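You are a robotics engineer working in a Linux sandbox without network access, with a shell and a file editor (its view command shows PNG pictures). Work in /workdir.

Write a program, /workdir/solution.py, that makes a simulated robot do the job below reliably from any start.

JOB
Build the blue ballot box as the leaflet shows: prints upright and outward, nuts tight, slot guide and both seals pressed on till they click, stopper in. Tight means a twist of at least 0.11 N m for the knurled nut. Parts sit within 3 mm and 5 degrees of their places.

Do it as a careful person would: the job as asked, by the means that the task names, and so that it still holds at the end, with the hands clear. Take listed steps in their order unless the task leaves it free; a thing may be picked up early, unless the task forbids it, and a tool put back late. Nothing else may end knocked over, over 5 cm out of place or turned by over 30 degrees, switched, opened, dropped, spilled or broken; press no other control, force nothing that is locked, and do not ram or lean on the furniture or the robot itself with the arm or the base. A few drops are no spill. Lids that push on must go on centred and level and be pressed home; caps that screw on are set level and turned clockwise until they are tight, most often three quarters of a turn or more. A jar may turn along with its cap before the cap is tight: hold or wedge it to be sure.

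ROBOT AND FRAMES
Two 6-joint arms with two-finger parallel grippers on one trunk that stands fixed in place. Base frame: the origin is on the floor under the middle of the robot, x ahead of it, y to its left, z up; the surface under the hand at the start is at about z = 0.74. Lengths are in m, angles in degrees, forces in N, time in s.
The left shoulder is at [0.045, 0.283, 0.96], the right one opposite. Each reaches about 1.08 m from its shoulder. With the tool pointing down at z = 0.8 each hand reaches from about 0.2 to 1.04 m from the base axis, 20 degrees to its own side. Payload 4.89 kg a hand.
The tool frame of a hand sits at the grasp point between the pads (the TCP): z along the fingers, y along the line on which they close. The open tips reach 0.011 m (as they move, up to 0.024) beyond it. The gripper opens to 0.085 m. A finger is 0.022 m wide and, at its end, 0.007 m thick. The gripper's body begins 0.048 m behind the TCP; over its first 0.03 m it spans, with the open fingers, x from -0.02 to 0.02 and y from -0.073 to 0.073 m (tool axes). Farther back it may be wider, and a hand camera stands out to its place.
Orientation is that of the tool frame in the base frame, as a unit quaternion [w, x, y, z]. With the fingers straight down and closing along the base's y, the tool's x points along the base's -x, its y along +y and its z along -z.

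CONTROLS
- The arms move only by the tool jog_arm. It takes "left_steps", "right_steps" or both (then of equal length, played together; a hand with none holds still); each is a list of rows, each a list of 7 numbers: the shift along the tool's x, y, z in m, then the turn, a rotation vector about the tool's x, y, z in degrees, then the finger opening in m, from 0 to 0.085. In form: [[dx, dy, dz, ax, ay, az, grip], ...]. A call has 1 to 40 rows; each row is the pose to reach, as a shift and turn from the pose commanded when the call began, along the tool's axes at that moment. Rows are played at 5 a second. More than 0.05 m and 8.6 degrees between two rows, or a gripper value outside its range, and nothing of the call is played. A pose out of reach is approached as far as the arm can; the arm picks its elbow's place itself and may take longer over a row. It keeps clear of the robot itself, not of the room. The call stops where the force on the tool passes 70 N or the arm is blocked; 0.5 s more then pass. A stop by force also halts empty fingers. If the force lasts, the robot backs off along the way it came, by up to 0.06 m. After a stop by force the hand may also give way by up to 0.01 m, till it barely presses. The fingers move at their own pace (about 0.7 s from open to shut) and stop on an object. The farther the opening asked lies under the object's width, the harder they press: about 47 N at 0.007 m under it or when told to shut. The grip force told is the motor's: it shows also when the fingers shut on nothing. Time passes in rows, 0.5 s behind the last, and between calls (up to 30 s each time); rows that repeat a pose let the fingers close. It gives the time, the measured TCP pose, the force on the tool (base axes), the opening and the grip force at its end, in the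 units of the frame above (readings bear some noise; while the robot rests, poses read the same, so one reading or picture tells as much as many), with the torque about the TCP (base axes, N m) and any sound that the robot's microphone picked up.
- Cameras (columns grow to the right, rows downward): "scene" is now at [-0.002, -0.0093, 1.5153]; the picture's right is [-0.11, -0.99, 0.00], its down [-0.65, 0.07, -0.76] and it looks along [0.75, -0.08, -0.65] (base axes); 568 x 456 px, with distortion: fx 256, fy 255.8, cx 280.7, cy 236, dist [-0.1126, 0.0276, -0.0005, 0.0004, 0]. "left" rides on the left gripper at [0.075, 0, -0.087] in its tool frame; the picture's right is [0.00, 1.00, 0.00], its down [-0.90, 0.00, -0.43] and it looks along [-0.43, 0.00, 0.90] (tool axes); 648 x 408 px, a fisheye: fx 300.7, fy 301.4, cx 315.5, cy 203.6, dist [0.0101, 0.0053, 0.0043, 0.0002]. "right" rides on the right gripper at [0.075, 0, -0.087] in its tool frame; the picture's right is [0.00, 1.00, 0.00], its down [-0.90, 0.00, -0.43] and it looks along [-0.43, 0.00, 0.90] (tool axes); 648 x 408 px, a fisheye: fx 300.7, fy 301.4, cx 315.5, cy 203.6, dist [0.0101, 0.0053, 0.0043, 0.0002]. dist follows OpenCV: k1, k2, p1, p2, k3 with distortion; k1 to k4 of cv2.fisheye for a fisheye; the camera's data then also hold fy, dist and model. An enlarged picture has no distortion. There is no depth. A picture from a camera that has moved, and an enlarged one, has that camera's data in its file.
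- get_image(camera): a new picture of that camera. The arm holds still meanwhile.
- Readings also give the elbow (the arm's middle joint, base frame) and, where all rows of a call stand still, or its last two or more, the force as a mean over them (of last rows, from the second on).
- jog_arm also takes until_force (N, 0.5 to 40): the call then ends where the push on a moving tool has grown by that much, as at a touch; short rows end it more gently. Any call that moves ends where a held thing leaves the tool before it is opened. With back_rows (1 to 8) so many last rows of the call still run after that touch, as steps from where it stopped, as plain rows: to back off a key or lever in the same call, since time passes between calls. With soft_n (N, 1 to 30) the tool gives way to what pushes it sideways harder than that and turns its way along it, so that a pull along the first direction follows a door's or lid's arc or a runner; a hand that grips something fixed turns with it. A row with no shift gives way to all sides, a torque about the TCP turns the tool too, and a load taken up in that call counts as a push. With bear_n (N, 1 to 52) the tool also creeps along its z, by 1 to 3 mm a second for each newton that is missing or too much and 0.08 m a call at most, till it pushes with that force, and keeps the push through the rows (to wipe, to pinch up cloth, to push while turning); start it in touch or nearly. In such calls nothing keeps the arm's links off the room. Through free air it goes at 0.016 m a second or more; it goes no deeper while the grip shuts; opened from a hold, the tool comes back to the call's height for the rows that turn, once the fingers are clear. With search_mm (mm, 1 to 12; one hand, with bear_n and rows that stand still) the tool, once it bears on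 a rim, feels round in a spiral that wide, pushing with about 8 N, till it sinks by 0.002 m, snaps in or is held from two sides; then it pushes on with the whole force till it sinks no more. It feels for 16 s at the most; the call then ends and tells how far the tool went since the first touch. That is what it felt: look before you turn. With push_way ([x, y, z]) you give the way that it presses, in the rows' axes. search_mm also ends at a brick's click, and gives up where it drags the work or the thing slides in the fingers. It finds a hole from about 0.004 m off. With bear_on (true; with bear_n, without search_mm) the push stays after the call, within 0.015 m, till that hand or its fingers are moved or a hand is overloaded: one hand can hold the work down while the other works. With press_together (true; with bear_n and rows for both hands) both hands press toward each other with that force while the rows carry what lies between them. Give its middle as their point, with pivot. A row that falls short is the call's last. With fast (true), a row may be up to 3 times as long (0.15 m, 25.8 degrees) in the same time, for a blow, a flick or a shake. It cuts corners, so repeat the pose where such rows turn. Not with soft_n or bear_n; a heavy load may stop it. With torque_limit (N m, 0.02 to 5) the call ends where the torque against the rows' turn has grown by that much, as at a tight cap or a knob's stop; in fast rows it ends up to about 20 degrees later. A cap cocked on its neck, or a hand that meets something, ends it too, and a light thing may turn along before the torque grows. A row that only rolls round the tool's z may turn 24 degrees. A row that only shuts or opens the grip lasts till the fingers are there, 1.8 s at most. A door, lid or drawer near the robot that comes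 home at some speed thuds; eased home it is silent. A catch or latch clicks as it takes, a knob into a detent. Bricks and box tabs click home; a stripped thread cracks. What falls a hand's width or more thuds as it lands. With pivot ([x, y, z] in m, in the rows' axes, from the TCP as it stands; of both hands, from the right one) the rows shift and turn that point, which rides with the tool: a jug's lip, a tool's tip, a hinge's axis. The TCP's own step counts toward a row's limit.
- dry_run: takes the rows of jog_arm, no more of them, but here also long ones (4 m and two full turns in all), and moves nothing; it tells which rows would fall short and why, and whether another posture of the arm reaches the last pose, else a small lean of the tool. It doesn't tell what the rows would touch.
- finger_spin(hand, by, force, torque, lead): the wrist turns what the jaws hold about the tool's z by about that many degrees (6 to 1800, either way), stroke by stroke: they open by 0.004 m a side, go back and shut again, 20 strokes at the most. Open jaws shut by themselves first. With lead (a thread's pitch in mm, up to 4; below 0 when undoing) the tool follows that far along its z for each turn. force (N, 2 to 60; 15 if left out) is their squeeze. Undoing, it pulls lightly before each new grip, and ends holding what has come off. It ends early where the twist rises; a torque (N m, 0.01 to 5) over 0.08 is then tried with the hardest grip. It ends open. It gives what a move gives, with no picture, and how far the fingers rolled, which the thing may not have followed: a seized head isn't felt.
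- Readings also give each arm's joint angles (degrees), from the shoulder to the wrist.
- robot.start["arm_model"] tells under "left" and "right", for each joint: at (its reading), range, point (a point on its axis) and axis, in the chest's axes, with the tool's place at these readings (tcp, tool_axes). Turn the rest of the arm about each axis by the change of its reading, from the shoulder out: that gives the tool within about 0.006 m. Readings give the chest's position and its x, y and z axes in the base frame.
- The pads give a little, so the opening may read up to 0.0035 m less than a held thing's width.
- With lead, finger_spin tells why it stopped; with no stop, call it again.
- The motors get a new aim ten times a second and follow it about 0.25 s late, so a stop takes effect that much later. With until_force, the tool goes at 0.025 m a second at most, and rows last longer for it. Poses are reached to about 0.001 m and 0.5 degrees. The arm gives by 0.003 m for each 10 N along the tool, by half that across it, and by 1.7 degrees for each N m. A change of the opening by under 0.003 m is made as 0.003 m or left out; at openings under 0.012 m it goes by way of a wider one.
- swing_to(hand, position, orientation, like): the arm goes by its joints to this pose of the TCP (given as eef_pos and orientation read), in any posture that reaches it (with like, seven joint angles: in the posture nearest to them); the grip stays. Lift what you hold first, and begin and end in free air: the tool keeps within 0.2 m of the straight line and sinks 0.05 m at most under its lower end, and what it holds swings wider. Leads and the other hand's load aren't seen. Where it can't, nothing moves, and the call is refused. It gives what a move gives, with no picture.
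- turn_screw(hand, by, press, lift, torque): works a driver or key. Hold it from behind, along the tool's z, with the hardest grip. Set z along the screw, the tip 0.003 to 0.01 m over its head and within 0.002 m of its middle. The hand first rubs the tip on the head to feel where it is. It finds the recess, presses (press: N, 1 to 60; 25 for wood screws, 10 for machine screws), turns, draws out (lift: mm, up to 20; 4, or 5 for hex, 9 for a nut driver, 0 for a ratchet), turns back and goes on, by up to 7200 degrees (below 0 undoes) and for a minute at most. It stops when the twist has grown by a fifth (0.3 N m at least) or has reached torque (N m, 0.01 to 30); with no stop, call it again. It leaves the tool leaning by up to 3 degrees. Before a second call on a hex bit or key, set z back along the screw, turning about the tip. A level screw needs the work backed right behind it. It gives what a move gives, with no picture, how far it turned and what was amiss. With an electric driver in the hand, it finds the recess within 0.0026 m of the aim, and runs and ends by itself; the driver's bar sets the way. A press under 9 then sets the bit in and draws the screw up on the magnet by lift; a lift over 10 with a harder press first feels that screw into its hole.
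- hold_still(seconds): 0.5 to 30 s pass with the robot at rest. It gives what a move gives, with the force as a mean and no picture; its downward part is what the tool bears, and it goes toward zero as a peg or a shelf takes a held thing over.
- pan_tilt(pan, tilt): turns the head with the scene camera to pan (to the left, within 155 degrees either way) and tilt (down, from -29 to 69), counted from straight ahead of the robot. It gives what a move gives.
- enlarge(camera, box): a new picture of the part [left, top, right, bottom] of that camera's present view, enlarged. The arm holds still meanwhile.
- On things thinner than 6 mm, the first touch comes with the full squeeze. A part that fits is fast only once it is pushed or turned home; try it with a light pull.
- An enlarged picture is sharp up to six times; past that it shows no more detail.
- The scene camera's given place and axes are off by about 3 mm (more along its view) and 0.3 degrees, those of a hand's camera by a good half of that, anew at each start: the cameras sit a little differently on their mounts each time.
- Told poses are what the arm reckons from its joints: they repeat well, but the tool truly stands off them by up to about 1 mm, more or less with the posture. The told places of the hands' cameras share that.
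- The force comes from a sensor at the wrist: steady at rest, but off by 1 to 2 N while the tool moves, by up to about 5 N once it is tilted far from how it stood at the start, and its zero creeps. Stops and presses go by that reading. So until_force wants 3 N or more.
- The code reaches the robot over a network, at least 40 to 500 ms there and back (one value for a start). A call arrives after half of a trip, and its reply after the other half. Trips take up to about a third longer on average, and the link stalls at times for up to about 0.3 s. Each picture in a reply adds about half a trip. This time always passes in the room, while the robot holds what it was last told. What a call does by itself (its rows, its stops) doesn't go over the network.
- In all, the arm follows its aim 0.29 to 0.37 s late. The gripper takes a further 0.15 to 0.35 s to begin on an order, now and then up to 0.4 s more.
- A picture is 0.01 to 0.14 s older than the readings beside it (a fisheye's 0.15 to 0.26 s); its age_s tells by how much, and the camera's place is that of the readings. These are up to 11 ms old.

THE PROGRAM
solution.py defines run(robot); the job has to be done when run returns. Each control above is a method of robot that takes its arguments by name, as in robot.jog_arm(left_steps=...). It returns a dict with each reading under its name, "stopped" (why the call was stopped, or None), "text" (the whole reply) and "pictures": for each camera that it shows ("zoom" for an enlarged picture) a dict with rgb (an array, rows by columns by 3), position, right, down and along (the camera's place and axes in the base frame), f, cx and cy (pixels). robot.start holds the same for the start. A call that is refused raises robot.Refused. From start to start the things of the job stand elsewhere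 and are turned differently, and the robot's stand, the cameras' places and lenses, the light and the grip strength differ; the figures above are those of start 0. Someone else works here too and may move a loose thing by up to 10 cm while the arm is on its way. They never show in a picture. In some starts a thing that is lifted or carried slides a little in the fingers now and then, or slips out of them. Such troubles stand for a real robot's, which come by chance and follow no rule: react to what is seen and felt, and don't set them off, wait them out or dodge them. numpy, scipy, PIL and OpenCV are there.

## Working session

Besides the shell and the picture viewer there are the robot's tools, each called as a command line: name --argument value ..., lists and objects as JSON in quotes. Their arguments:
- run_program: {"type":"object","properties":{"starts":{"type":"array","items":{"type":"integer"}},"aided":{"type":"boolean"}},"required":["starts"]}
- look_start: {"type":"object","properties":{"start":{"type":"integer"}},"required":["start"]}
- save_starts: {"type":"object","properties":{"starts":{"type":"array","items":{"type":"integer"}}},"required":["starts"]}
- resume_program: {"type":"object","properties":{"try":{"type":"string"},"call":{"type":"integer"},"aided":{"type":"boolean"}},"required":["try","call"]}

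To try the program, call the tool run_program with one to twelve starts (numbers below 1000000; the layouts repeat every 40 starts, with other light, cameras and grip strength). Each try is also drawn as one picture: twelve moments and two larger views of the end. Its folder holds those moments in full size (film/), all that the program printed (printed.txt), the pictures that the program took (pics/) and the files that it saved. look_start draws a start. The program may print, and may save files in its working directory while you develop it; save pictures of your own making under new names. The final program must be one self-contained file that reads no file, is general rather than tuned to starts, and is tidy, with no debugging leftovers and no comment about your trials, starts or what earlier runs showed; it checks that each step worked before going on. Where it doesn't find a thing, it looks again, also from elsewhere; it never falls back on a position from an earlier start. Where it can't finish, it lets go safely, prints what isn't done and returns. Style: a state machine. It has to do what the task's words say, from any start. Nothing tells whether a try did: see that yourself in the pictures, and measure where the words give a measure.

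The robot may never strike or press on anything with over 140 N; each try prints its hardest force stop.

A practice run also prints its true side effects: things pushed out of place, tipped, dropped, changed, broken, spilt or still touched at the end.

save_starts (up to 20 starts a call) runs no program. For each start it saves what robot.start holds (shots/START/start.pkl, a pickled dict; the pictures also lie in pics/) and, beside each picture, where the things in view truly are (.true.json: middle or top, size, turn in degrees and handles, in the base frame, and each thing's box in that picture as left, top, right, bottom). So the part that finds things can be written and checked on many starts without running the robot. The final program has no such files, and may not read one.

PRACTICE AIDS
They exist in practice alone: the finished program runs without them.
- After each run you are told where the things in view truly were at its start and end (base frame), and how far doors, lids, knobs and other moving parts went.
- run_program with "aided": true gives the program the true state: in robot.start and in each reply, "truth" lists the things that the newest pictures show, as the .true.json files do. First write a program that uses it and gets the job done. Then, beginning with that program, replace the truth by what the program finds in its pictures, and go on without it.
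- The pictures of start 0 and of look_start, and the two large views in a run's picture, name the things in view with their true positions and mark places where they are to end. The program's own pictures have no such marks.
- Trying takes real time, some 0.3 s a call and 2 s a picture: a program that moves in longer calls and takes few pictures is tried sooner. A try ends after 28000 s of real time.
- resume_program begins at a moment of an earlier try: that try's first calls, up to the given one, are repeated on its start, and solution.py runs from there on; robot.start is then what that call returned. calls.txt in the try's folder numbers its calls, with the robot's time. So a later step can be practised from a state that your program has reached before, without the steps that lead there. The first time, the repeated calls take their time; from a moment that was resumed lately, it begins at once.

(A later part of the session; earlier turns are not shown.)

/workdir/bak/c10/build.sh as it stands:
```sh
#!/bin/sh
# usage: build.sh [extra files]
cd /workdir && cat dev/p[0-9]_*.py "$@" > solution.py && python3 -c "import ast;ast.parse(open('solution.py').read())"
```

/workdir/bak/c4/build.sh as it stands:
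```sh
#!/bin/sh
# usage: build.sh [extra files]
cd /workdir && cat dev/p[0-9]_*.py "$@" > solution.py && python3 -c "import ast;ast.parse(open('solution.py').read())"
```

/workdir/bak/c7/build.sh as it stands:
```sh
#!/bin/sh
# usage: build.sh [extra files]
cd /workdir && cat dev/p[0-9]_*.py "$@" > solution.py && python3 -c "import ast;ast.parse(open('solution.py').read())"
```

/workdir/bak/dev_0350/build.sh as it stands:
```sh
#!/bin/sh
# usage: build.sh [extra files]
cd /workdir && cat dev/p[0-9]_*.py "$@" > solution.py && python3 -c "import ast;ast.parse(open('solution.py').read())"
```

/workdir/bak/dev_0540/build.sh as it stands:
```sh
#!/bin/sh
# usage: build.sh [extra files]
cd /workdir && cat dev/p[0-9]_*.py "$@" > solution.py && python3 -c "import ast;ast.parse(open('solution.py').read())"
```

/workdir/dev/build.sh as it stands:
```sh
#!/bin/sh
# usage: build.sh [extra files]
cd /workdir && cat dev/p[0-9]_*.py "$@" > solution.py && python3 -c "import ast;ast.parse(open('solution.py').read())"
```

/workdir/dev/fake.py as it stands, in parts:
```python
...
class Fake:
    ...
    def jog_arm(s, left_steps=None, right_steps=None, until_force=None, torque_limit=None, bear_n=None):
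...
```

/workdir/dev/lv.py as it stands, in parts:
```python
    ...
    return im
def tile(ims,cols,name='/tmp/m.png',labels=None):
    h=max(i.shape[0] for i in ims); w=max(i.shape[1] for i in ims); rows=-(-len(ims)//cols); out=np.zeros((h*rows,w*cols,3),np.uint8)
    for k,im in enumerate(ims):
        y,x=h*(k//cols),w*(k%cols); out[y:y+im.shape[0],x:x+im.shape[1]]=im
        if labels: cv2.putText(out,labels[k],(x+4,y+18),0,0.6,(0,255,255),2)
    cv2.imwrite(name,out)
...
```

```bash
cd /workdir; grep -B7 -A2 "press_home \['heard: snap'\]" runs/0[234]*/trace.txt | cut -c6-190 | grep -v "see v.* other\|see v.* top"; cp solution.py bak/clean_c15.py; cat > solution.py <<'E'
def run(robot):
    print(robot.start.get("text"))
    print(robot.hold_still(seconds=1)["text"])
E
```

```text
034_start2035/trace.txt- 539 1485.6   pinch -> gap 0.0281
034_start2035/trace.txt- 545 1497.0   settle -> [-0.1 -0.5  0.2] [ 0.2 -0.2  0.1]
034_start2035/trace.txt- 547 1501.8      ! right heard: snap; row 5 (right hand): touch [ 2.9  1.5 -5.1] z 0.8918 gap 0.0281
034_start2035/trace.txt- 547 1501.8   insert -> [-0.2  0.3  0.3] [-0.  -0.1  0.1] f [ 2.9  1.5 -5.1]
034_start2035/trace.txt- 551 1507.3    see v148 guide [0.86] [-0.1  0.3 -1. ] [-0.   0.1  0.2]
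034_start2035/trace.txt: 551 1507.3   press_home ['heard: snap']
034_start2035/trace.txt- 554 1515.4      ! right row 14 (right hand): touch [-0.3 -0.6  1. ] z 0.9004 gap 0.0129
034_start2035/trace.txt- 555 1517.3   press_home -> ['heard: snap']

035_start3002/trace.txt- 493 1275.5   press_home []
035_start3002/trace.txt- 496 1283.1      ! right row 13 (right hand): touch [-0.6 -1.4  1.9] z 0.9018 gap 0.0129
035_start3002/trace.txt- 498 1289.5      ! right heard: snap [-9.  -2.9 37.8] z 0.9003 gap 0.0121
035_start3002/trace.txt- 499 1290.8      ! right row 4 (right hand): the held thing left the tool [-0.5 -0.8  0.7] z 0.9311 gap 0.0133
035_start3002/trace.txt- 499 1290.8 TROUBLE the right hand was held up on its way | arrive < shift < press_home < fit_next < step
035_start3002/trace.txt- 499 1290.8 == RECOVER wall 2046 cpu 172
035_start3002/trace.txt- 501 1294.5 == GUIDE wall 2048 cpu 172
035_start3002/trace.txt: 501 1294.5   press_home ['heard: snap']
035_start3002/trace.txt- 504 1301.4      ! right row 14 (right hand): touch [-0.3 -2.2  2.2] z 0.9006 gap 0.0133
035_start3002/trace.txt- 505 1303.3   press_home -> ['heard: snap']

035_start3004/trace.txt- 473 1190.4   settle -> [0.4 0.1 0.1] [0.  0.1 0.1]
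035_start3004/trace.txt- 475 1196.1      ! right heard: snap; row 7 (right hand): touch [ 0.5 -0.4  0.9] z 0.9107 gap 0.016
035_start3004/trace.txt- 475 1196.1   insert -> [-0.2 -0.3 -0.2] [0.  0.1 0.1]
035_start3004/trace.txt- 478 1199.5    see v127 seal [0.95] [-0.4 -0.6 -0.8] [-0.  -0.1  0. ]
035_start3004/trace.txt: 478 1199.5   press_home ['heard: snap']
035_start3004/trace.txt- 481 1206.8      ! right row 14 (right hand): touch [ 0.2 -0.6  1.1] z 0.9235 gap 0.0
035_start3004/trace.txt- 482 1208.5   press_home -> ['heard: snap']

035_start3007/trace.txt- 479 1183.7   settle -> [-0.2 -0.   0.4] [-0.  -0.2 -0.3]
035_start3007/trace.txt- 481 1189.1      ! right heard: snap [-3.6  0.1  8.4] z 0.9126 gap 0.0156
035_start3007/trace.txt- 481 1189.1   insert -> [-1.  -0.1  0.3] [-0.  -0.2 -0.3]
035_start3007/trace.txt- 484 1193.1    see v128 seal [0.96] [-0.9  0.1 -0.4] [-0.  -0.1 -0. ]
035_start3007/trace.txt: 484 1193.1   press_home ['heard: snap']
035_start3007/trace.txt- 488 1202.0   press_home -> ['heard: snap']
035_start3007/trace.txt- 488 1202.0 == SEALS wall 1939 cpu 184

036_start3012/trace.txt- 574 1812.8   press_home []
036_start3012/trace.txt- 577 1818.9      ! right row 12 (right hand): touch [-0.4 -1.2  0.6] z 0.9020 gap 0.0129
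036_start3012/trace.txt- 579 1825.1      ! right heard: snap [-5.6 -4.1 36.5] z 0.8997 gap 0.0254
036_start3012/trace.txt- 580 1826.1      ! right row 3 (right hand): the held thing left the tool [-0.5 -1.3 -0.5] z 0.9249 gap 0.0129
036_start3012/trace.txt- 580 1826.1 TROUBLE the right hand was held up on its way | arrive < shift < press_home < fit_next < step
036_start3012/trace.txt- 580 1826.1 == RECOVER wall 3361 cpu 692
036_start3012/trace.txt- 582 1829.2 == GUIDE wall 3363 cpu 692
036_start3012/trace.txt: 582 1829.2   press_home ['heard: snap']
036_start3012/trace.txt- 585 1835.5      ! right row 14 (right hand): touch [-0.6 -1.1  0.3] z 0.9007 gap 0.0129
036_start3012/trace.txt- 586 1837.1   press_home -> ['heard: snap']

036_start3036/trace.txt- 498 1366.9   settle -> [-0.5  0.1  0.4] [ 0.2  0.  -0.1]
036_start3036/trace.txt- 500 1373.1      ! right heard: snap; row 7 (right hand): touch [-0.2 -3.   0. ] z 0.9112 gap 0.016
036_start3036/trace.txt- 500 1373.1   insert -> [-0.1 -0.6 -0.4] [-0.2  0.  -0.1]
036_start3036/trace.txt- 503 1376.7    see v142 seal [0.99] [-0.7 -0.2 -0.7] [ 0.1 -0.1 -0. ]
036_start3036/trace.txt: 503 1376.7   press_home ['heard: snap']
036_start3036/trace.txt- 506 1384.8      ! right row 14 (right hand): touch [0.3 0.2 0.5] z 0.9232 gap 0.0
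036_start3036/trace.txt- 507 1386.6   press_home -> ['heard: snap']

042_start4023/trace.txt- 453 1095.3   settle -> [ 0.4  0.2 -0.3] [ 0.1 -0.1  0.2]
042_start4023/trace.txt- 455 1101.0      ! right heard: snap; row 7 (right hand): touch [-2.7  0.1  0.7] z 0.9103 gap 0.0156
042_start4023/trace.txt- 455 1101.0   insert -> [-0.2  0.   0.1] [0.  0.  0.2]
042_start4023/trace.txt- 458 1104.4    see v121 seal [0.98] [-0.6 -0.2 -0.8] [-0.1 -0.  -0. ]
042_start4023/trace.txt: 458 1104.4   press_home ['heard: snap']
042_start4023/trace.txt- 462 1113.3   press_home -> ['heard: snap']
042_start4023/trace.txt- 462 1113.3 == SEALS wall 2079 cpu 170

042_start4030/trace.txt- 543 1455.1   settle -> [-0.3  0.  -0.6] [-0.1  0.2 -0.3]
042_start4030/trace.txt- 544 1458.2      ! right row 10 (right hand): touch [0.3 0.  1.2] z 0.8986 gap 0.0281
042_start4030/trace.txt- 545 1460.1      ! right row 5 (right hand): touch [0.3 0.1 0.7] z 0.8984 gap 0.0281
042_start4030/trace.txt- 546 1462.4      ! right heard: snap [-1.6 -0.8  7.7] z 0.8945 gap 0.0281
042_start4030/trace.txt- 546 1462.4   insert -> [-0.1  0.  -0.1] [-0.2 -0.1 -0.3]
042_start4030/trace.txt- 549 1466.4    see v143 guide [0.95] [ 0.2  0.2 -0.9] [ 0.   0.1 -0.3]
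042_start4030/trace.txt: 549 1466.4   press_home ['heard: snap']
042_start4030/trace.txt- 552 1474.5      ! right row 13 (right hand): touch [ 0.1 -1.   1.6] z 0.9004 gap 0.0129
042_start4030/trace.txt- 553 1476.3   press_home -> ['heard: snap']
```

resume_program --try "052_start6009" --call 459

```text
start 6009: the program ran to its end; ended at 1176 s after 1 calls; force stops 0; side effects: bu seal1 is still touched; picture: runs/053_start6009/film.png
truly, at the start (base frame, m): ballot box base middle [0.817, -0.13, 0.816], turned 74.0 degrees; corner post middle [0.657, 0.22, 0.805], turned -92.0 degrees; corner post middle [0.656, 0.164, 0.805], turned -92.0 degrees; corner post middle [0.654, 0.108, 0.805], turned -92.0 degrees; corner post middle [0.652, 0.052, 0.805], turned -92.0 degrees; window panel middle [0.774, 0.12, 0.803], turned -91.0 degrees; window panel middle [0.81, 0.119, 0.803], turned -91.0 degrees; printed panel middle [0.846, 0.118, 0.803], turned -91.0 degrees; printed panel middle [0.882, 0.117, 0.803], turned -91.0 degrees; ballot box top plate middle [0.932, -0.395, 0.76], turned -102.0 degrees; slot stopper middle [0.661, -0.657, 0.754], turned 94.0 degrees; slot guide middle [0.688, -0.289, 0.749], turned -7.0 degrees; knurled nut middle [0.653, -0.361, 0.747], turned 97.0 degrees; red seal middle [0.721, -0.632, 0.748], turned -24.0 degrees; knurled nut middle [0.836, -0.54, 0.747], turned -90.0 degrees; red seal middle [0.64, -0.43, 0.748], turned -154.0 degrees
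truly, at the end (base frame, m): ballot box base middle [0.792, -0.142, 0.816], turned 88.0 degrees; corner post middle [0.859, -0.054, 0.805], turned -92.0 degrees; corner post middle [0.725, -0.23, 0.805], turned -90.0 degrees; corner post middle [0.854, -0.234, 0.805], turned -92.0 degrees; corner post middle [0.73, -0.051, 0.805], turned -92.0 degrees; window panel middle [0.794, -0.052, 0.805], turned 179.0 degrees; window panel middle [0.79, -0.232, 0.805], turned 178.0 degrees; printed panel middle [0.857, -0.144, 0.805], turned 88.0 degrees; printed panel middle [0.727, -0.141, 0.805], turned -91.0 degrees; ballot box top plate middle [0.792, -0.142, 0.88], turned -92.0 degrees; slot stopper middle [0.661, -0.657, 0.754], turned 94.0 degrees; slot guide middle [0.645, -0.217, 0.749], turned -5.0 degrees; knurled nut middle [0.854, -0.234, 0.871], turned 83.0 degrees; red seal middle [0.721, -0.632, 0.748], turned -24.0 degrees; knurled nut middle [0.859, -0.054, 0.871], turned -79.0 degrees; red seal middle [0.73, -0.051, 0.891], turned -111.0 degrees
clock: 1174.1
left_eef_pos: [0.4514, 0.5011, 1.0505]
left_orientation: [-0.002, 0.004, 1.0, -0.003]
left_contact_force: [0.8, -1.1, 0.0]
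left_wrist_torque: [0.15, 0.13, -0.02]
left_finger_gap: 0.0129
left_grasp_force: 0.0
left_joint angles: [-31.4, -14.5, 0.0, 116.0, 101.2, 89.9, -31.7]
left_elbow: [-0.027, 0.359, 1.3719]
right_eef_pos: [0.7306, -0.0504, 0.9115]
right_orientation: [0.002, -0.245, 0.969, -0.004]
right_contact_force: [-1.1, -0.6, 10.1]
right_wrist_torque: [0.06, 0.07, 0.05]
right_finger_gap: 0.016
right_grasp_force: 36.5
right_joint angles: [18.9, 41.6, 0.0, 67.0, 108.7, 90.5, -9.5]
right_elbow: [0.3251, -0.322, 1.2779]
right joints allow a turn about the tool's z of: [180.0, -160.0]
chest position: [-0.0002, -0.0001, 0.9599]
chest axes: [[1.0, 0.0, 0.0003], [0.0, 1.0, 0.0], [-0.0003, 0.0, 1.0]]
head pan, tilt: [-14.8, 42.5]
clock: 1175.7
left_eef_pos: [0.4514, 0.5011, 1.0505]
left_orientation: [-0.002, 0.004, 1.0, -0.003]
left_contact_force: [0.5, -1.0, 0.2]
left_mean force: [0.76, -0.83, 0.06]
left_wrist_torque: [0.13, 0.09, -0.02]
left_finger_gap: 0.0129
left_grasp_force: 0.1
left_joint angles: [-31.4, -14.5, 0.0, 116.0, 101.2, 89.9, -31.7]
left_elbow: [-0.027, 0.359, 1.3719]
right_eef_pos: [0.7306, -0.0503, 0.9115]
right_orientation: [0.002, -0.245, 0.969, -0.004]
right_contact_force: [-1.2, -0.4, 10.0]
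right_mean force: [-1.06, -0.45, 9.98]
right_wrist_torque: [0.06, 0.05, 0.04]
right_finger_gap: 0.016
right_grasp_force: 37.0
right_joint angles: [18.9, 41.6, 0.0, 67.0, 108.7, 90.5, -9.5]
right_elbow: [0.3251, -0.322, 1.2779]
chest position: [-0.0002, -0.0001, 0.9599]
chest axes: [[1.0, 0.0, 0.0003], [0.0, 1.0, 0.0], [-0.0003, 0.0, 1.0]]
head pan, tilt: [-14.8, 42.5]
```

```bash
cd /workdir; cat > solution.py <<'E'
def run(robot):
    print([l for l in robot.start["text"].splitlines() if not l.startswith(("left", "chest", "head", "right_el", "right_j", "right j"))])
E
ls runs/052_start6009/pics | tail -50 | tr '\n' ' '
```

```text
485_zoom.json 485_zoom.png 489_zoom.json 489_zoom.png 492_zoom.json 492_zoom.png 500_zoom.json 500_zoom.png 505_zoom.json 505_zoom.png 506_zoom.json 506_zoom.png 507_zoom.json 507_zoom.png 514_zoom.json 514_zoom.png 521_zoom.json 521_zoom.png 526_zoom.json 526_zoom.png 527_zoom.json 527_zoom.png 528_zoom.json 528_zoom.png 536_zoom.json 536_zoom.png 546_zoom.json 546_zoom.png 552_zoom.json 552_zoom.png 553_zoom.json 553_zoom.png 559_zoom.json 559_zoom.png 571_zoom.json 571_zoom.png 578_zoom.json 578_zoom.png 579_zoom.json 579_zoom.png 586_zoom.json 586_zoom.png 596_zoom.json 596_zoom.png 597_zoom.json 597_zoom.png 598_zoom.json 598_zoom.png 599_zoom.json 599_zoom.png 
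```

```bash
cd /workdir; cat > solution.py <<'E'
def run(robot):
    def j(rows, **k):
        r = robot.jog_arm(right_steps=rows, **k)
        print([l for l in r["text"].splitlines() if not l.startswith(("left", "chest", "head ", "right_el", "right_j", "right j", "right_o", "right_w"))])
    j([[0,0,0,0,0,0,0.024]]*2)
    j([[0,0,-0.0175*k,0,0,0,0.024] for k in (1,2,3,4,4,4)])
    j([[0,0,0,0,0,0,0.0]]*2)
    j([[0,0,0.03,0,0,0,0.0]]*2)
    j([[0,0,0.001*k,0,0,0,0.0] for k in (5,10,15,20,21,22,23,24,25,26,27,28,29,30)], until_force=4)
    j([[0,0,-0.0175*k,0,0,0,0.0] for k in (1,2,3,3)])
E
```

```text
(no output)
```

resume_program --try "052_start6009" --call 459

```text
start 6009: the program ran to its end; ended at 1185 s after 6 calls; force stops 0; side effects: none; picture: runs/054_start6009/film.png
truly, at the start (base frame, m): ballot box base middle [0.817, -0.13, 0.816], turned 74.0 degrees; corner post middle [0.657, 0.22, 0.805], turned -92.0 degrees; corner post middle [0.656, 0.164, 0.805], turned -92.0 degrees; corner post middle [0.654, 0.108, 0.805], turned -92.0 degrees; corner post middle [0.652, 0.052, 0.805], turned -92.0 degrees; window panel middle [0.774, 0.12, 0.803], turned -91.0 degrees; window panel middle [0.81, 0.119, 0.803], turned -91.0 degrees; printed panel middle [0.846, 0.118, 0.803], turned -91.0 degrees; printed panel middle [0.882, 0.117, 0.803], turned -91.0 degrees; ballot box top plate middle [0.932, -0.395, 0.76], turned -102.0 degrees; slot stopper middle [0.661, -0.657, 0.754], turned 94.0 degrees; slot guide middle [0.688, -0.289, 0.749], turned -7.0 degrees; knurled nut middle [0.653, -0.361, 0.747], turned 97.0 degrees; red seal middle [0.721, -0.632, 0.748], turned -24.0 degrees; knurled nut middle [0.836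, -0.54, 0.747], turned -90.0 degrees; red seal middle [0.64, -0.43, 0.748], turned -154.0 degrees
truly, at the end (base frame, m): ballot box base middle [0.792, -0.142, 0.816], turned 88.0 degrees; corner post middle [0.859, -0.054, 0.805], turned -92.0 degrees; corner post middle [0.725, -0.23, 0.805], turned -90.0 degrees; corner post middle [0.73, -0.051, 0.805], turned -92.0 degrees; window panel middle [0.794, -0.052, 0.805], turned 179.0 degrees; window panel middle [0.79, -0.232, 0.805], turned 178.0 degrees; printed panel middle [0.857, -0.144, 0.805], turned 88.0 degrees; printed panel middle [0.727, -0.141, 0.805], turned -91.0 degrees; ballot box top plate middle [0.792, -0.142, 0.88], turned -92.0 degrees; slot guide middle [0.645, -0.217, 0.749], turned -5.0 degrees; knurled nut middle [0.854, -0.234, 0.871], turned 83.0 degrees; knurled nut middle [0.859, -0.054, 0.871], turned -79.0 degrees; red seal middle [0.73, -0.051, 0.892], turned -111.0 degrees; knurled nut middle [0.724, -0.231, 0.871], turned 92.0 degrees; knurled nut middle [0.729, -0.051, 0.871], turned -110.0 degrees; panel rack middle [0.827, 0.119, 0.755], turned -91.0 degrees
['clock: 1176.1', 'right_eef_pos: [0.7306, -0.0504, 0.9117]', 'right_contact_force: [0.1, -0.3, 0.5]', 'right_mean force: [0.14, -0.26, 0.77]', 'right_finger_gap: 0.0236', 'right_grasp_force: 0.0', 'heard: snap']
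['clock: 1178.1', 'right_eef_pos: [0.7294, -0.0503, 0.9761]', 'right_contact_force: [0.2, -0.3, 0.2]', 'right_mean force: [0.08, -0.22, 0.35]', 'right_finger_gap: 0.0236', 'right_grasp_force: 0.0']
['clock: 1179.7', 'right_eef_pos: [0.7294, -0.0503, 0.9762]', 'right_contact_force: [0.2, -0.1, 0.2]', 'right_mean force: [0.24, -0.13, 0.13]', 'right_finger_gap: 0.0', 'right_grasp_force: 29.8']
['clock: 1180.8', 'right_eef_pos: [0.7296, -0.0502, 0.9464]', 'right_contact_force: [0.3, 0.1, 0.5]', 'right_finger_gap: 0.0', 'right_grasp_force: 29.8']
['clock: 1183.6', 'right_eef_pos: [0.73, -0.0501, 0.9242]', 'right_contact_force: [0.2, -0.4, 1.1]', 'right_finger_gap: 0.0', 'right_grasp_force: 29.7', "stopped in row 11 (right hand): the force on the tool changed by as much as was asked; the commanded pose now lies on the row's line, as far along as the tool got"]
['clock: 1185.1', 'right_eef_pos: [0.7296, -0.0501, 0.9766]', 'right_contact_force: [0.6, -0.2, -0.1]', 'right_finger_gap: 0.0', 'right_grasp_force: 29.9']
```

```bash
cd /workdir; sed -i 's|    j(\[\[0,0,-0.0175\*k,0,0,0,0.0\] for k in (1,2,3,3)\])|    j([[0,0,0,0,0,0,0.0]]*10, bear_n=24)\n&|' solution.py; cat solution.py
```

```text
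def run(robot):
    def j(rows, **k):
        r = robot.jog_arm(right_steps=rows, **k)
        print([l for l in r["text"].splitlines() if not l.startswith(("left", "chest", "head ", "right_el", "right_j", "right j", "right_o", "right_w"))])
    j([[0,0,0,0,0,0,0.024]]*2)
    j([[0,0,-0.0175*k,0,0,0,0.024] for k in (1,2,3,4,4,4)])
    j([[0,0,0,0,0,0,0.0]]*2)
    j([[0,0,0.03,0,0,0,0.0]]*2)
    j([[0,0,0.001*k,0,0,0,0.0] for k in (5,10,15,20,21,22,23,24,25,26,27,28,29,30)], until_force=4)
    j([[0,0,0,0,0,0,0.0]]*10, bear_n=24)
    j([[0,0,-0.0175*k,0,0,0,0.0] for k in (1,2,3,3)])
```

resume_program --try "052_start6009" --call 459

```text
start 6009: the program ran to its end; ended at 1188 s after 7 calls; force stops 0; side effects: none; picture: runs/055_start6009/film.png
truly, at the start (base frame, m): ballot box base middle [0.817, -0.13, 0.816], turned 74.0 degrees; corner post middle [0.657, 0.22, 0.805], turned -92.0 degrees; corner post middle [0.656, 0.164, 0.805], turned -92.0 degrees; corner post middle [0.654, 0.108, 0.805], turned -92.0 degrees; corner post middle [0.652, 0.052, 0.805], turned -92.0 degrees; window panel middle [0.774, 0.12, 0.803], turned -91.0 degrees; window panel middle [0.81, 0.119, 0.803], turned -91.0 degrees; printed panel middle [0.846, 0.118, 0.803], turned -91.0 degrees; printed panel middle [0.882, 0.117, 0.803], turned -91.0 degrees; ballot box top plate middle [0.932, -0.395, 0.76], turned -102.0 degrees; slot stopper middle [0.661, -0.657, 0.754], turned 94.0 degrees; slot guide middle [0.688, -0.289, 0.749], turned -7.0 degrees; knurled nut middle [0.653, -0.361, 0.747], turned 97.0 degrees; red seal middle [0.721, -0.632, 0.748], turned -24.0 degrees; knurled nut middle [0.836, -0.54, 0.747], turned -90.0 degrees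; red seal middle [0.64, -0.43, 0.748], turned -154.0 degrees
truly, at the end (base frame, m): ballot box base middle [0.792, -0.142, 0.816], turned 88.0 degrees; corner post middle [0.859, -0.054, 0.805], turned -92.0 degrees; corner post middle [0.725, -0.23, 0.805], turned -90.0 degrees; corner post middle [0.73, -0.051, 0.805], turned -92.0 degrees; window panel middle [0.794, -0.052, 0.805], turned 179.0 degrees; window panel middle [0.79, -0.232, 0.805], turned 178.0 degrees; printed panel middle [0.857, -0.144, 0.805], turned 88.0 degrees; printed panel middle [0.727, -0.141, 0.805], turned -91.0 degrees; ballot box top plate middle [0.792, -0.142, 0.88], turned -92.0 degrees; slot guide middle [0.645, -0.217, 0.749], turned -5.0 degrees; knurled nut middle [0.854, -0.234, 0.871], turned 83.0 degrees; knurled nut middle [0.859, -0.054, 0.871], turned -79.0 degrees; red seal middle [0.73, -0.051, 0.892], turned -111.0 degrees; knurled nut middle [0.724, -0.231, 0.871], turned 92.0 degrees; knurled nut middle [0.729, -0.051, 0.871], turned -110.0 degrees; panel rack middle [0.827, 0.119, 0.755], turned -91.0 degrees
['clock: 1176.1', 'right_eef_pos: [0.7306, -0.0504, 0.9117]', 'right_contact_force: [0.1, -0.3, 0.5]', 'right_mean force: [0.14, -0.26, 0.77]', 'right_finger_gap: 0.0236', 'right_grasp_force: 0.0', 'heard: snap']
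['clock: 1178.1', 'right_eef_pos: [0.7294, -0.0503, 0.9761]', 'right_contact_force: [0.2, -0.3, 0.2]', 'right_mean force: [0.08, -0.22, 0.35]', 'right_finger_gap: 0.0236', 'right_grasp_force: 0.0']
['clock: 1179.7', 'right_eef_pos: [0.7294, -0.0503, 0.9762]', 'right_contact_force: [0.2, -0.1, 0.2]', 'right_mean force: [0.24, -0.13, 0.13]', 'right_finger_gap: 0.0', 'right_grasp_force: 29.8']
['clock: 1180.8', 'right_eef_pos: [0.7296, -0.0502, 0.9464]', 'right_contact_force: [0.3, 0.1, 0.5]', 'right_finger_gap: 0.0', 'right_grasp_force: 29.8']
['clock: 1183.6', 'right_eef_pos: [0.73, -0.0501, 0.9242]', 'right_contact_force: [0.2, -0.4, 1.1]', 'right_finger_gap: 0.0', 'right_grasp_force: 29.7', "stopped in row 11 (right hand): the force on the tool changed by as much as was asked; the commanded pose now lies on the row's line, as far along as the tool got"]
['clock: 1186.3', 'right_eef_pos: [0.73, -0.0501, 0.9239]', 'right_contact_force: [-4.4, -2.4, 25.0]', 'right_mean force: [-3.19, -1.3, 20.83]', 'right_finger_gap: 0.0', 'right_grasp_force: 26.5']
['clock: 1187.9', 'right_eef_pos: [0.7299, -0.0505, 0.9638]', 'right_contact_force: [0.2, 0.2, -0.2]', 'right_finger_gap: 0.0', 'right_grasp_force: 29.5']
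```

```bash
cd /workdir; cat > solution.py <<'E'
def run(robot):
    def j(rows, **k):
        r = robot.jog_arm(right_steps=rows, **k)
        print([l for l in r["text"].splitlines() if not l.startswith(("left", "chest", "head ", "right_el", "right_j", "right j", "right_o", "right_w"))])
    j([[0,0,0,0,0,0,0.024]]*2)
    j([[0,0,-0.003,0,0,0,0.024]]*2)
    j([[0,0,0,0,0,0,0.0]]*3)
    for _ in range(5):
        j([[0,0,-0.001,0,0,0,0.0]]*3)
E
```

```text
(no output)
```

resume_program --try "052_start6009" --call 459

```text
start 6009: the program ran to its end; ended at 1187 s after 8 calls; force stops 0; side effects: bu seal1 is still touched; picture: runs/056_start6009/film.png
truly, at the start (base frame, m): ballot box base middle [0.817, -0.13, 0.816], turned 74.0 degrees; corner post middle [0.657, 0.22, 0.805], turned -92.0 degrees; corner post middle [0.656, 0.164, 0.805], turned -92.0 degrees; corner post middle [0.654, 0.108, 0.805], turned -92.0 degrees; corner post middle [0.652, 0.052, 0.805], turned -92.0 degrees; window panel middle [0.774, 0.12, 0.803], turned -91.0 degrees; window panel middle [0.81, 0.119, 0.803], turned -91.0 degrees; printed panel middle [0.846, 0.118, 0.803], turned -91.0 degrees; printed panel middle [0.882, 0.117, 0.803], turned -91.0 degrees; ballot box top plate middle [0.932, -0.395, 0.76], turned -102.0 degrees; slot stopper middle [0.661, -0.657, 0.754], turned 94.0 degrees; slot guide middle [0.688, -0.289, 0.749], turned -7.0 degrees; knurled nut middle [0.653, -0.361, 0.747], turned 97.0 degrees; red seal middle [0.721, -0.632, 0.748], turned -24.0 degrees; knurled nut middle [0.836, -0.54, 0.747], turned -90.0 degrees; red seal middle [0.64, -0.43, 0.748], turned -154.0 degrees
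truly, at the end (base frame, m): ballot box base middle [0.792, -0.142, 0.817], turned 88.0 degrees; corner post middle [0.86, -0.054, 0.807], turned -92.0 degrees; corner post middle [0.725, -0.23, 0.806], turned -90.0 degrees; corner post middle [0.854, -0.234, 0.805], turned -93.0 degrees; corner post middle [0.73, -0.05, 0.807], turned -92.0 degrees; window panel middle [0.795, -0.052, 0.807], turned 178.0 degrees; window panel middle [0.79, -0.231, 0.805], turned 178.0 degrees; printed panel middle [0.857, -0.144, 0.806], turned 88.0 degrees; printed panel middle [0.727, -0.14, 0.806], turned -92.0 degrees; ballot box top plate middle [0.792, -0.142, 0.882], turned -92.0 degrees; slot guide middle [0.645, -0.217, 0.749], turned -5.0 degrees; knurled nut middle [0.854, -0.234, 0.871], turned 83.0 degrees; knurled nut middle [0.86, -0.054, 0.873], turned -80.0 degrees; red seal middle [0.73, -0.051, 0.894], turned -111.0 degrees; knurled nut middle [0.725, -0.231, 0.872], turned 92.0 degrees; knurled nut middle [0.73, -0.051, 0.873], turned -110.0 degrees
['clock: 1176.1', 'right_eef_pos: [0.7306, -0.0504, 0.9117]', 'right_contact_force: [0.1, -0.3, 0.5]', 'right_mean force: [0.14, -0.26, 0.77]', 'right_finger_gap: 0.0236', 'right_grasp_force: 0.0', 'heard: snap']
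['clock: 1177.3', 'right_eef_pos: [0.7307, -0.0502, 0.9099]', 'right_contact_force: [0.5, -0.4, 0.6]', 'right_finger_gap: 0.0236', 'right_grasp_force: 0.0']
['clock: 1179.0', 'right_eef_pos: [0.7294, -0.0509, 0.9097]', 'right_contact_force: [-0.5, -0.9, 1.0]', 'right_mean force: [-0.3, -0.63, 0.82]', 'right_finger_gap: 0.016', 'right_grasp_force: 36.8']
['clock: 1181.4', 'right_eef_pos: [0.7294, -0.0509, 0.9097]', 'right_contact_force: [0.5, -0.1, -1.7]', 'right_mean force: [0.4, -0.2, 0.23]', 'right_finger_gap: 0.016', 'right_grasp_force: 36.9']
['clock: 1182.8', 'right_eef_pos: [0.7296, -0.0511, 0.9102]', 'right_contact_force: [1.0, -0.7, -4.0]', 'right_mean force: [0.89, -0.57, -3.7]', 'right_finger_gap: 0.016', 'right_grasp_force: 36.2']
['clock: 1184.1', 'right_eef_pos: [0.7297, -0.0513, 0.9105]', 'right_contact_force: [1.1, -0.8, -4.0]', 'right_mean force: [1.04, -0.9, -4.03]', 'right_finger_gap: 0.016', 'right_grasp_force: 36.8']
['clock: 1185.5', 'right_eef_pos: [0.7303, -0.0514, 0.9116]', 'right_contact_force: [2.1, -2.1, -5.6]', 'right_mean force: [1.91, -2.41, -5.52]', 'right_finger_gap: 0.016', 'right_grasp_force: 36.6']
['clock: 1186.9', 'right_eef_pos: [0.7301, -0.051, 0.9123]', 'right_contact_force: [2.0, -2.8, -8.7]', 'right_mean force: [2.07, -2.56, -8.41]', 'right_finger_gap: 0.016', 'right_grasp_force: 37.0']
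```

```bash
cd /workdir; dev/build.sh; cmp solution.py bak/clean_c15.py && cmp solution.py runs/052_start6000/solution.py && echo same
cat > dev/ends.py <<'E'
import sys,glob,cv2,numpy as np
ims=[]
for d in sorted(glob.glob('/workdir/runs/%s_*'%sys.argv[1])):
    im=cv2.imread(sorted(glob.glob(d+'/film/*.png'))[-1]); f=im.astype(int)
    m=((f[...,0]>f[...,2]*1.7+10)&(f[...,0]>f[...,1]*1.35)).astype(np.uint8)
    n,l,s,c=cv2.connectedComponentsWithStats(cv2.dilate(m,np.ones((5,5)))); k=1+s[1:,4].argmax(); x,y=map(int,c[k]); r=im.shape[1]//14
    o=cv2.resize(im[max(0,y-r+8):y+r+8,max(0,x-r):x+r],(380,380),interpolation=cv2.INTER_CUBIC); o=np.clip(o*1.6,0,255).astype(np.uint8)
    cv2.putText(o,d[-4:],(4,20),0,0.7,(0,255,255),2); ims.append(o)
while len(ims)%4: ims.append(ims[0]*0)
cv2.imwrite('/tmp/m.png',np.vstack([np.hstack(ims[i:i+4]) for i in range(0,len(ims),4)]))
E
python3 dev/ends.py 052
```

```text
same
```

View /tmp/m.png

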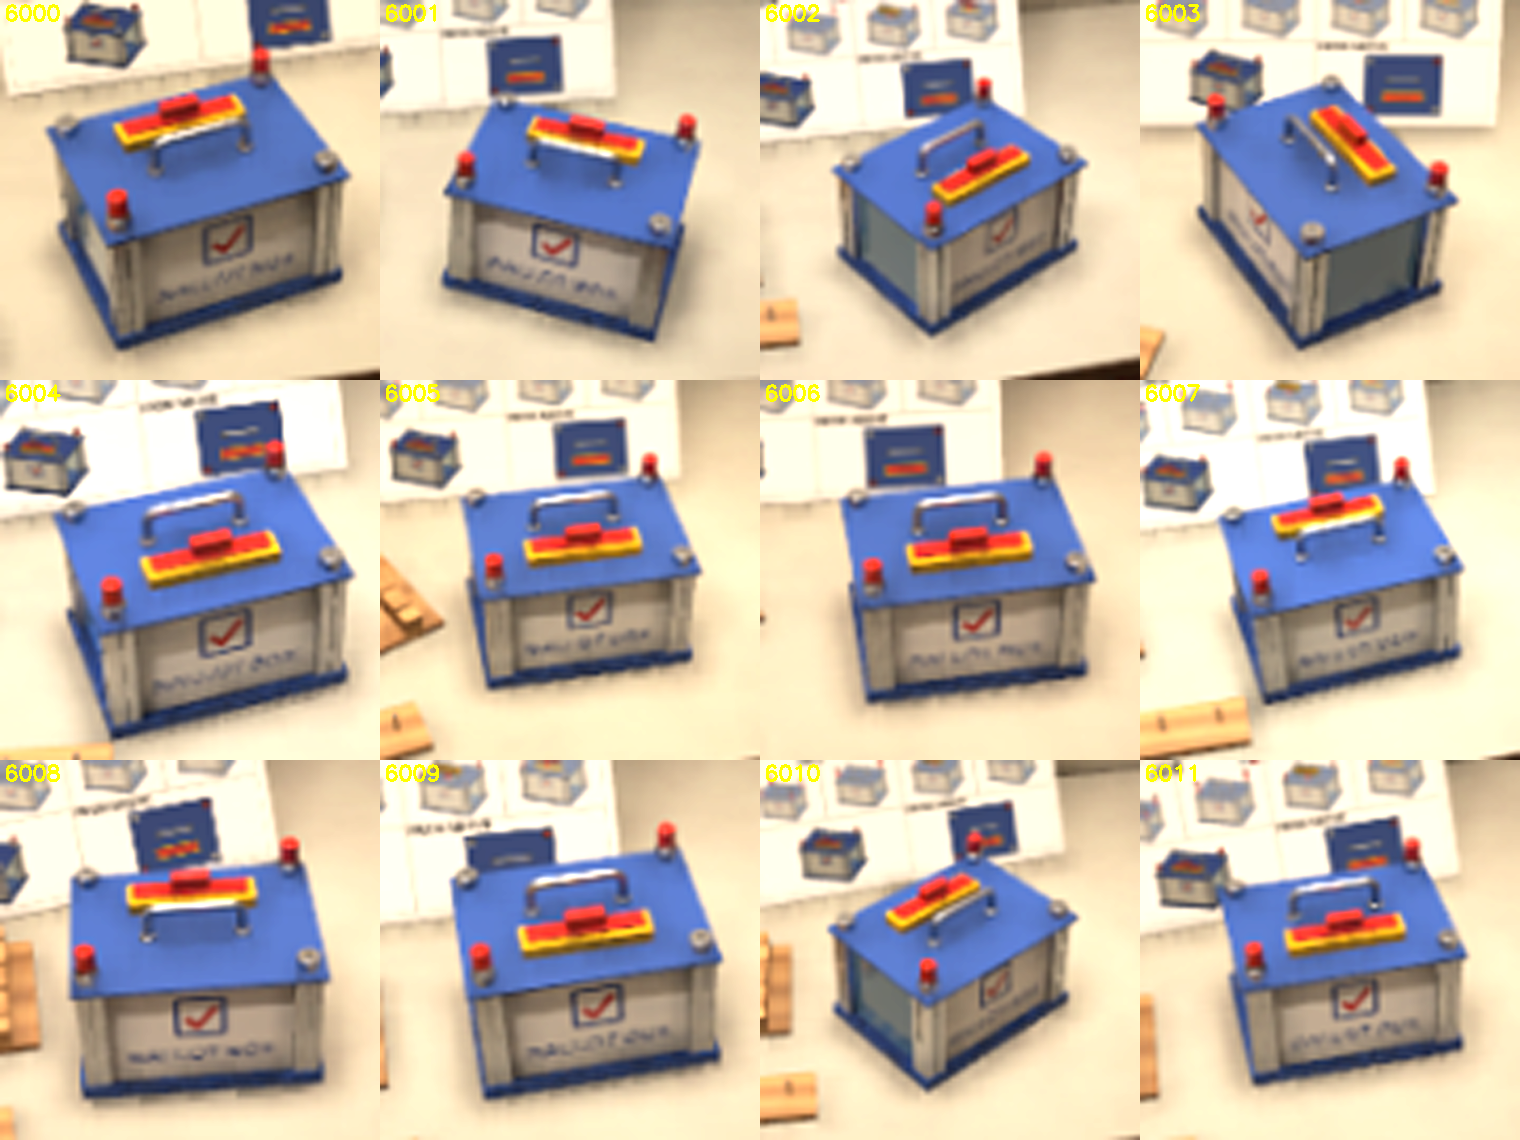

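run_program --starts '[6012,6013,6014,6015,6016,6017,6018,6019,6020,6021,6022,6023]'

```text
start 6012: the simulator could not run this start; take another

start 6013: the simulator could not run this start; take another

start 6014: the program did not end by itself; ended at 33 s after 24 calls; force stops 0; side effects: none; picture: runs/057_start6014/film.png
truly, at the start (base frame, m): ballot box base middle [0.819, -0.163, 0.816], turned -88.0 degrees; corner post middle [0.65, 0.226, 0.805], turned -67.0 degrees; corner post middle [0.672, 0.175, 0.805], turned -67.0 degrees; corner post middle [0.694, 0.123, 0.805], turned -67.0 degrees; corner post middle [0.715, 0.071, 0.805], turned -67.0 degrees; window panel middle [0.832, 0.117, 0.803], turned -55.0 degrees; window panel middle [0.861, 0.138, 0.803], turned -55.0 degrees; printed panel middle [0.891, 0.158, 0.803], turned -55.0 degrees; printed panel middle [0.921, 0.179, 0.803], turned -55.0 degrees; ballot box top plate middle [0.885, -0.402, 0.76], turned -96.0 degrees; slot stopper middle [0.842, -0.587, 0.754], turned -117.0 degrees; slot guide middle [0.746, -0.349, 0.749], turned -95.0 degrees; knurled nut middle [0.97, -0.102, 0.747], turned -149.0 degrees; red seal middle [0.685, -0.576, 0.748], turned 89.0 degrees; knurled nut middle [0.698, -0.293, 0.747], turned 141.0 degrees; red seal middle [0.693, -0.432, 0.748], turned -105.0 degrees
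truly, at the end (base frame, m): ballot box base middle [0.819, -0.163, 0.816], turned -88.0 degrees; corner post middle [0.65, 0.226, 0.805], turned -67.0 degrees; corner post middle [0.672, 0.175, 0.805], turned -67.0 degrees; corner post middle [0.694, 0.123, 0.805], turned -67.0 degrees; corner post middle [0.715, 0.071, 0.805], turned -67.0 degrees; window panel middle [0.832, 0.117, 0.803], turned -55.0 degrees; window panel middle [0.861, 0.138, 0.803], turned -55.0 degrees; printed panel middle [0.891, 0.158, 0.803], turned -55.0 degrees; printed panel middle [0.921, 0.179, 0.803], turned -55.0 degrees; ballot box top plate middle [0.885, -0.402, 0.76], turned -96.0 degrees; slot stopper middle [0.842, -0.587, 0.754], turned -117.0 degrees; slot guide middle [0.746, -0.349, 0.749], turned -95.0 degrees; knurled nut middle [0.97, -0.102, 0.747], turned -149.0 degrees; red seal middle [0.685, -0.576, 0.748], turned 89.0 degrees; knurled nut middle [0.698, -0.293, 0.747], turned 141.0 degrees; red seal middle [0.693, -0.432, 0.748], turned -105.0 degrees

start 6015: the simulator could not run this start; take another

start 6016: the simulator could not run this start; take another

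start 6017: the program ran to its end; ended at 1379 s after 532 calls; force stops 0; side effects: none; picture: runs/057_start6017/film.png
truly, at the start (base frame, m): ballot box base middle [0.787, -0.167, 0.816], turned -93.0 degrees; corner post middle [0.71, 0.19, 0.805], turned -95.0 degrees; corner post middle [0.705, 0.134, 0.805], turned -95.0 degrees; corner post middle [0.701, 0.079, 0.805], turned -95.0 degrees; corner post middle [0.696, 0.023, 0.805], turned -95.0 degrees; window panel middle [0.782, 0.055, 0.803], turned -92.0 degrees; window panel middle [0.818, 0.054, 0.803], turned -92.0 degrees; printed panel middle [0.854, 0.052, 0.803], turned -92.0 degrees; printed panel middle [0.89, 0.051, 0.803], turned -92.0 degrees; ballot box top plate middle [0.9, -0.403, 0.76], turned -87.0 degrees; slot stopper middle [0.718, -0.543, 0.761], turned -63.0 degrees; slot guide middle [0.737, -0.375, 0.749], turned 69.0 degrees; knurled nut middle [0.631, -0.366, 0.747], turned 171.0 degrees; red seal middle [0.712, -0.653, 0.748], turned 112.0 degrees; knurled nut middle [0.929, -0.194, 0.747], turned -70.0 degrees; red seal middle [0.755, -0.644, 0.748], turned -34.0 degrees
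truly, at the end (base frame, m): ballot box base middle [0.786, -0.168, 0.816], turned -93.0 degrees; corner post middle [0.855, -0.081, 0.805], turned -93.0 degrees; corner post middle [0.717, -0.254, 0.805], turned -91.0 degrees; corner post middle [0.846, -0.261, 0.805], turned -93.0 degrees; corner post middle [0.725, -0.075, 0.805], turned -94.0 degrees; window panel middle [0.791, -0.078, 0.805], turned 177.0 degrees; window panel middle [0.782, -0.258, 0.805], turned 177.0 degrees; printed panel middle [0.851, -0.171, 0.805], turned 87.0 degrees; printed panel middle [0.72, -0.164, 0.805], turned -93.0 degrees; ballot box top plate middle [0.786, -0.167, 0.88], turned 87.0 degrees; slot stopper middle [0.818, -0.169, 0.88], turned 87.0 degrees; slot guide middle [0.818, -0.169, 0.867], turned 87.0 degrees; knurled nut middle [0.725, -0.075, 0.871], turned -166.0 degrees; red seal middle [0.725, -0.075, 0.89], turned 155.0 degrees; knurled nut middle [0.716, -0.255, 0.871], turned -94.0 degrees; red seal middle [0.846, -0.261, 0.89], turned 7.0 degrees
The ballot box is built.

start 6018: the simulator could not run this start; take another

start 6019: the simulator could not run this start; take another

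start 6020: the simulator could not run this start; take another

start 6021: the simulator could not run this start; take another

start 6022: the program ran to its end; ended at 1573 s after 527 calls; force stops 0; side effects: none; picture: runs/057_start6022/film.png
truly, at the start (base frame, m): ballot box base middle [0.783, -0.104, 0.816], turned -97.0 degrees; corner post middle [0.651, 0.241, 0.805], turned -82.0 degrees; corner post middle [0.659, 0.186, 0.805], turned -82.0 degrees; corner post middle [0.666, 0.13, 0.805], turned -82.0 degrees; corner post middle [0.674, 0.075, 0.805], turned -82.0 degrees; window panel middle [0.797, 0.121, 0.803], turned -85.0 degrees; window panel middle [0.833, 0.124, 0.803], turned -85.0 degrees; printed panel middle [0.868, 0.127, 0.803], turned -85.0 degrees; printed panel middle [0.904, 0.13, 0.803], turned -85.0 degrees; ballot box top plate middle [0.915, -0.411, 0.76], turned -96.0 degrees; slot stopper middle [0.768, -0.614, 0.754], turned 145.0 degrees; slot guide middle [0.78, -0.311, 0.749], turned -99.0 degrees; knurled nut middle [0.732, -0.382, 0.747], turned 5.0 degrees; red seal middle [0.648, -0.165, 0.748], turned 23.0 degrees; knurled nut middle [0.683, -0.569, 0.747], turned 91.0 degrees; red seal middle [0.731, -0.689, 0.748], turned -60.0 degrees
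truly, at the end (base frame, m): ballot box base middle [0.771, -0.106, 0.816], turned -97.0 degrees; corner post middle [0.846, -0.025, 0.805], turned -98.0 degrees; corner post middle [0.696, -0.188, 0.805], turned -97.0 degrees; corner post middle [0.825, -0.203, 0.805], turned -95.0 degrees; corner post middle [0.717, -0.009, 0.805], turned -98.0 degrees; window panel middle [0.782, -0.017, 0.805], turned 173.0 degrees; window panel middle [0.761, -0.196, 0.805], turned 173.0 degrees; printed panel middle [0.835, -0.113, 0.805], turned 83.0 degrees; printed panel middle [0.706, -0.098, 0.805], turned -97.0 degrees; ballot box top plate middle [0.77, -0.105, 0.88], turned 83.0 degrees; slot stopper middle [0.803, -0.11, 0.88], turned -97.0 degrees; slot guide middle [0.802, -0.109, 0.867], turned -97.0 degrees; knurled nut middle [0.696, -0.188, 0.871], turned 10.0 degrees; red seal middle [0.717, -0.009, 0.89], turned 16.0 degrees; knurled nut middle [0.717, -0.009, 0.871], turned 97.0 degrees; red seal middle [0.825, -0.203, 0.89], turned -22.0 degrees
The ballot box is built.

start 6023: the simulator could not run this start; take another
```

```bash
cd /workdir; df -h /workdir /tmp 2>/dev/null; du -sh runs /tmp 2>/dev/null; free -m; cat /sys/fs/cgroup/memory.max /sys/fs/cgroup/memory.peak /sys/fs/cgroup/memory.events 2>/dev/null; ls -d runs/057*; ls -la runs/057_start6014; cat runs/057_start6014/printed.txt; tail -3 runs/057_start6014/calls.txt; ps -u $(id -u) -o pid,rss,etime,cmd --sort=-rss | head
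```

```text
Filesystem      Size  Used Avail Use% Mounted on
/dev/vda        252G   14G   68G  17% /
/dev/vda        252G   14G   68G  17% /
13G	runs
13M	/tmp
               total        used        free      shared  buff/cache   available
Mem:            3984         343        3636          13         243        3641
Swap:              0           0           0
runs/057_start6012
runs/057_start6013
runs/057_start6014
runs/057_start6015
runs/057_start6016
runs/057_start6017
runs/057_start6018
runs/057_start6019
runs/057_start6020
runs/057_start6021
runs/057_start6022
runs/057_start6023
total 1184
drwxr-xr-x   4 agent agent    4096 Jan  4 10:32 .
drwxr-xr-x 209 agent agent   12288 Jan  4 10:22 ..
-rw-r--r--   1 agent agent     417 Jan  1  1970 calls.txt
drwxr-xr-x   2 agent agent    4096 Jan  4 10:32 film
-rw-r--r--   1 agent agent 1055661 Jan  1  1970 film.png
drwxr-xr-x   2 agent agent    4096 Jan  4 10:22 pics
-rw-r--r--   1 agent agent       0 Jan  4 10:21 printed.txt
-rw-r--r--   1 agent agent  123062 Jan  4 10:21 solution.py
22 30.9 s enlarge
23 33.1 s jog_arm
24 33.3 s enlarge
  PID   RSS     ELAPSED CMD
19581  3928       00:00 ps -u 1000 -o pid,rss,etime,cmd --sort=-rss
19582  3168       00:00 head
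19569  3060       00:00 bash /dev/fd/3
 2018  3052    14:11:42 bash /dev/fd/3
19570  2764       00:00 bash /dev/fd/3
```

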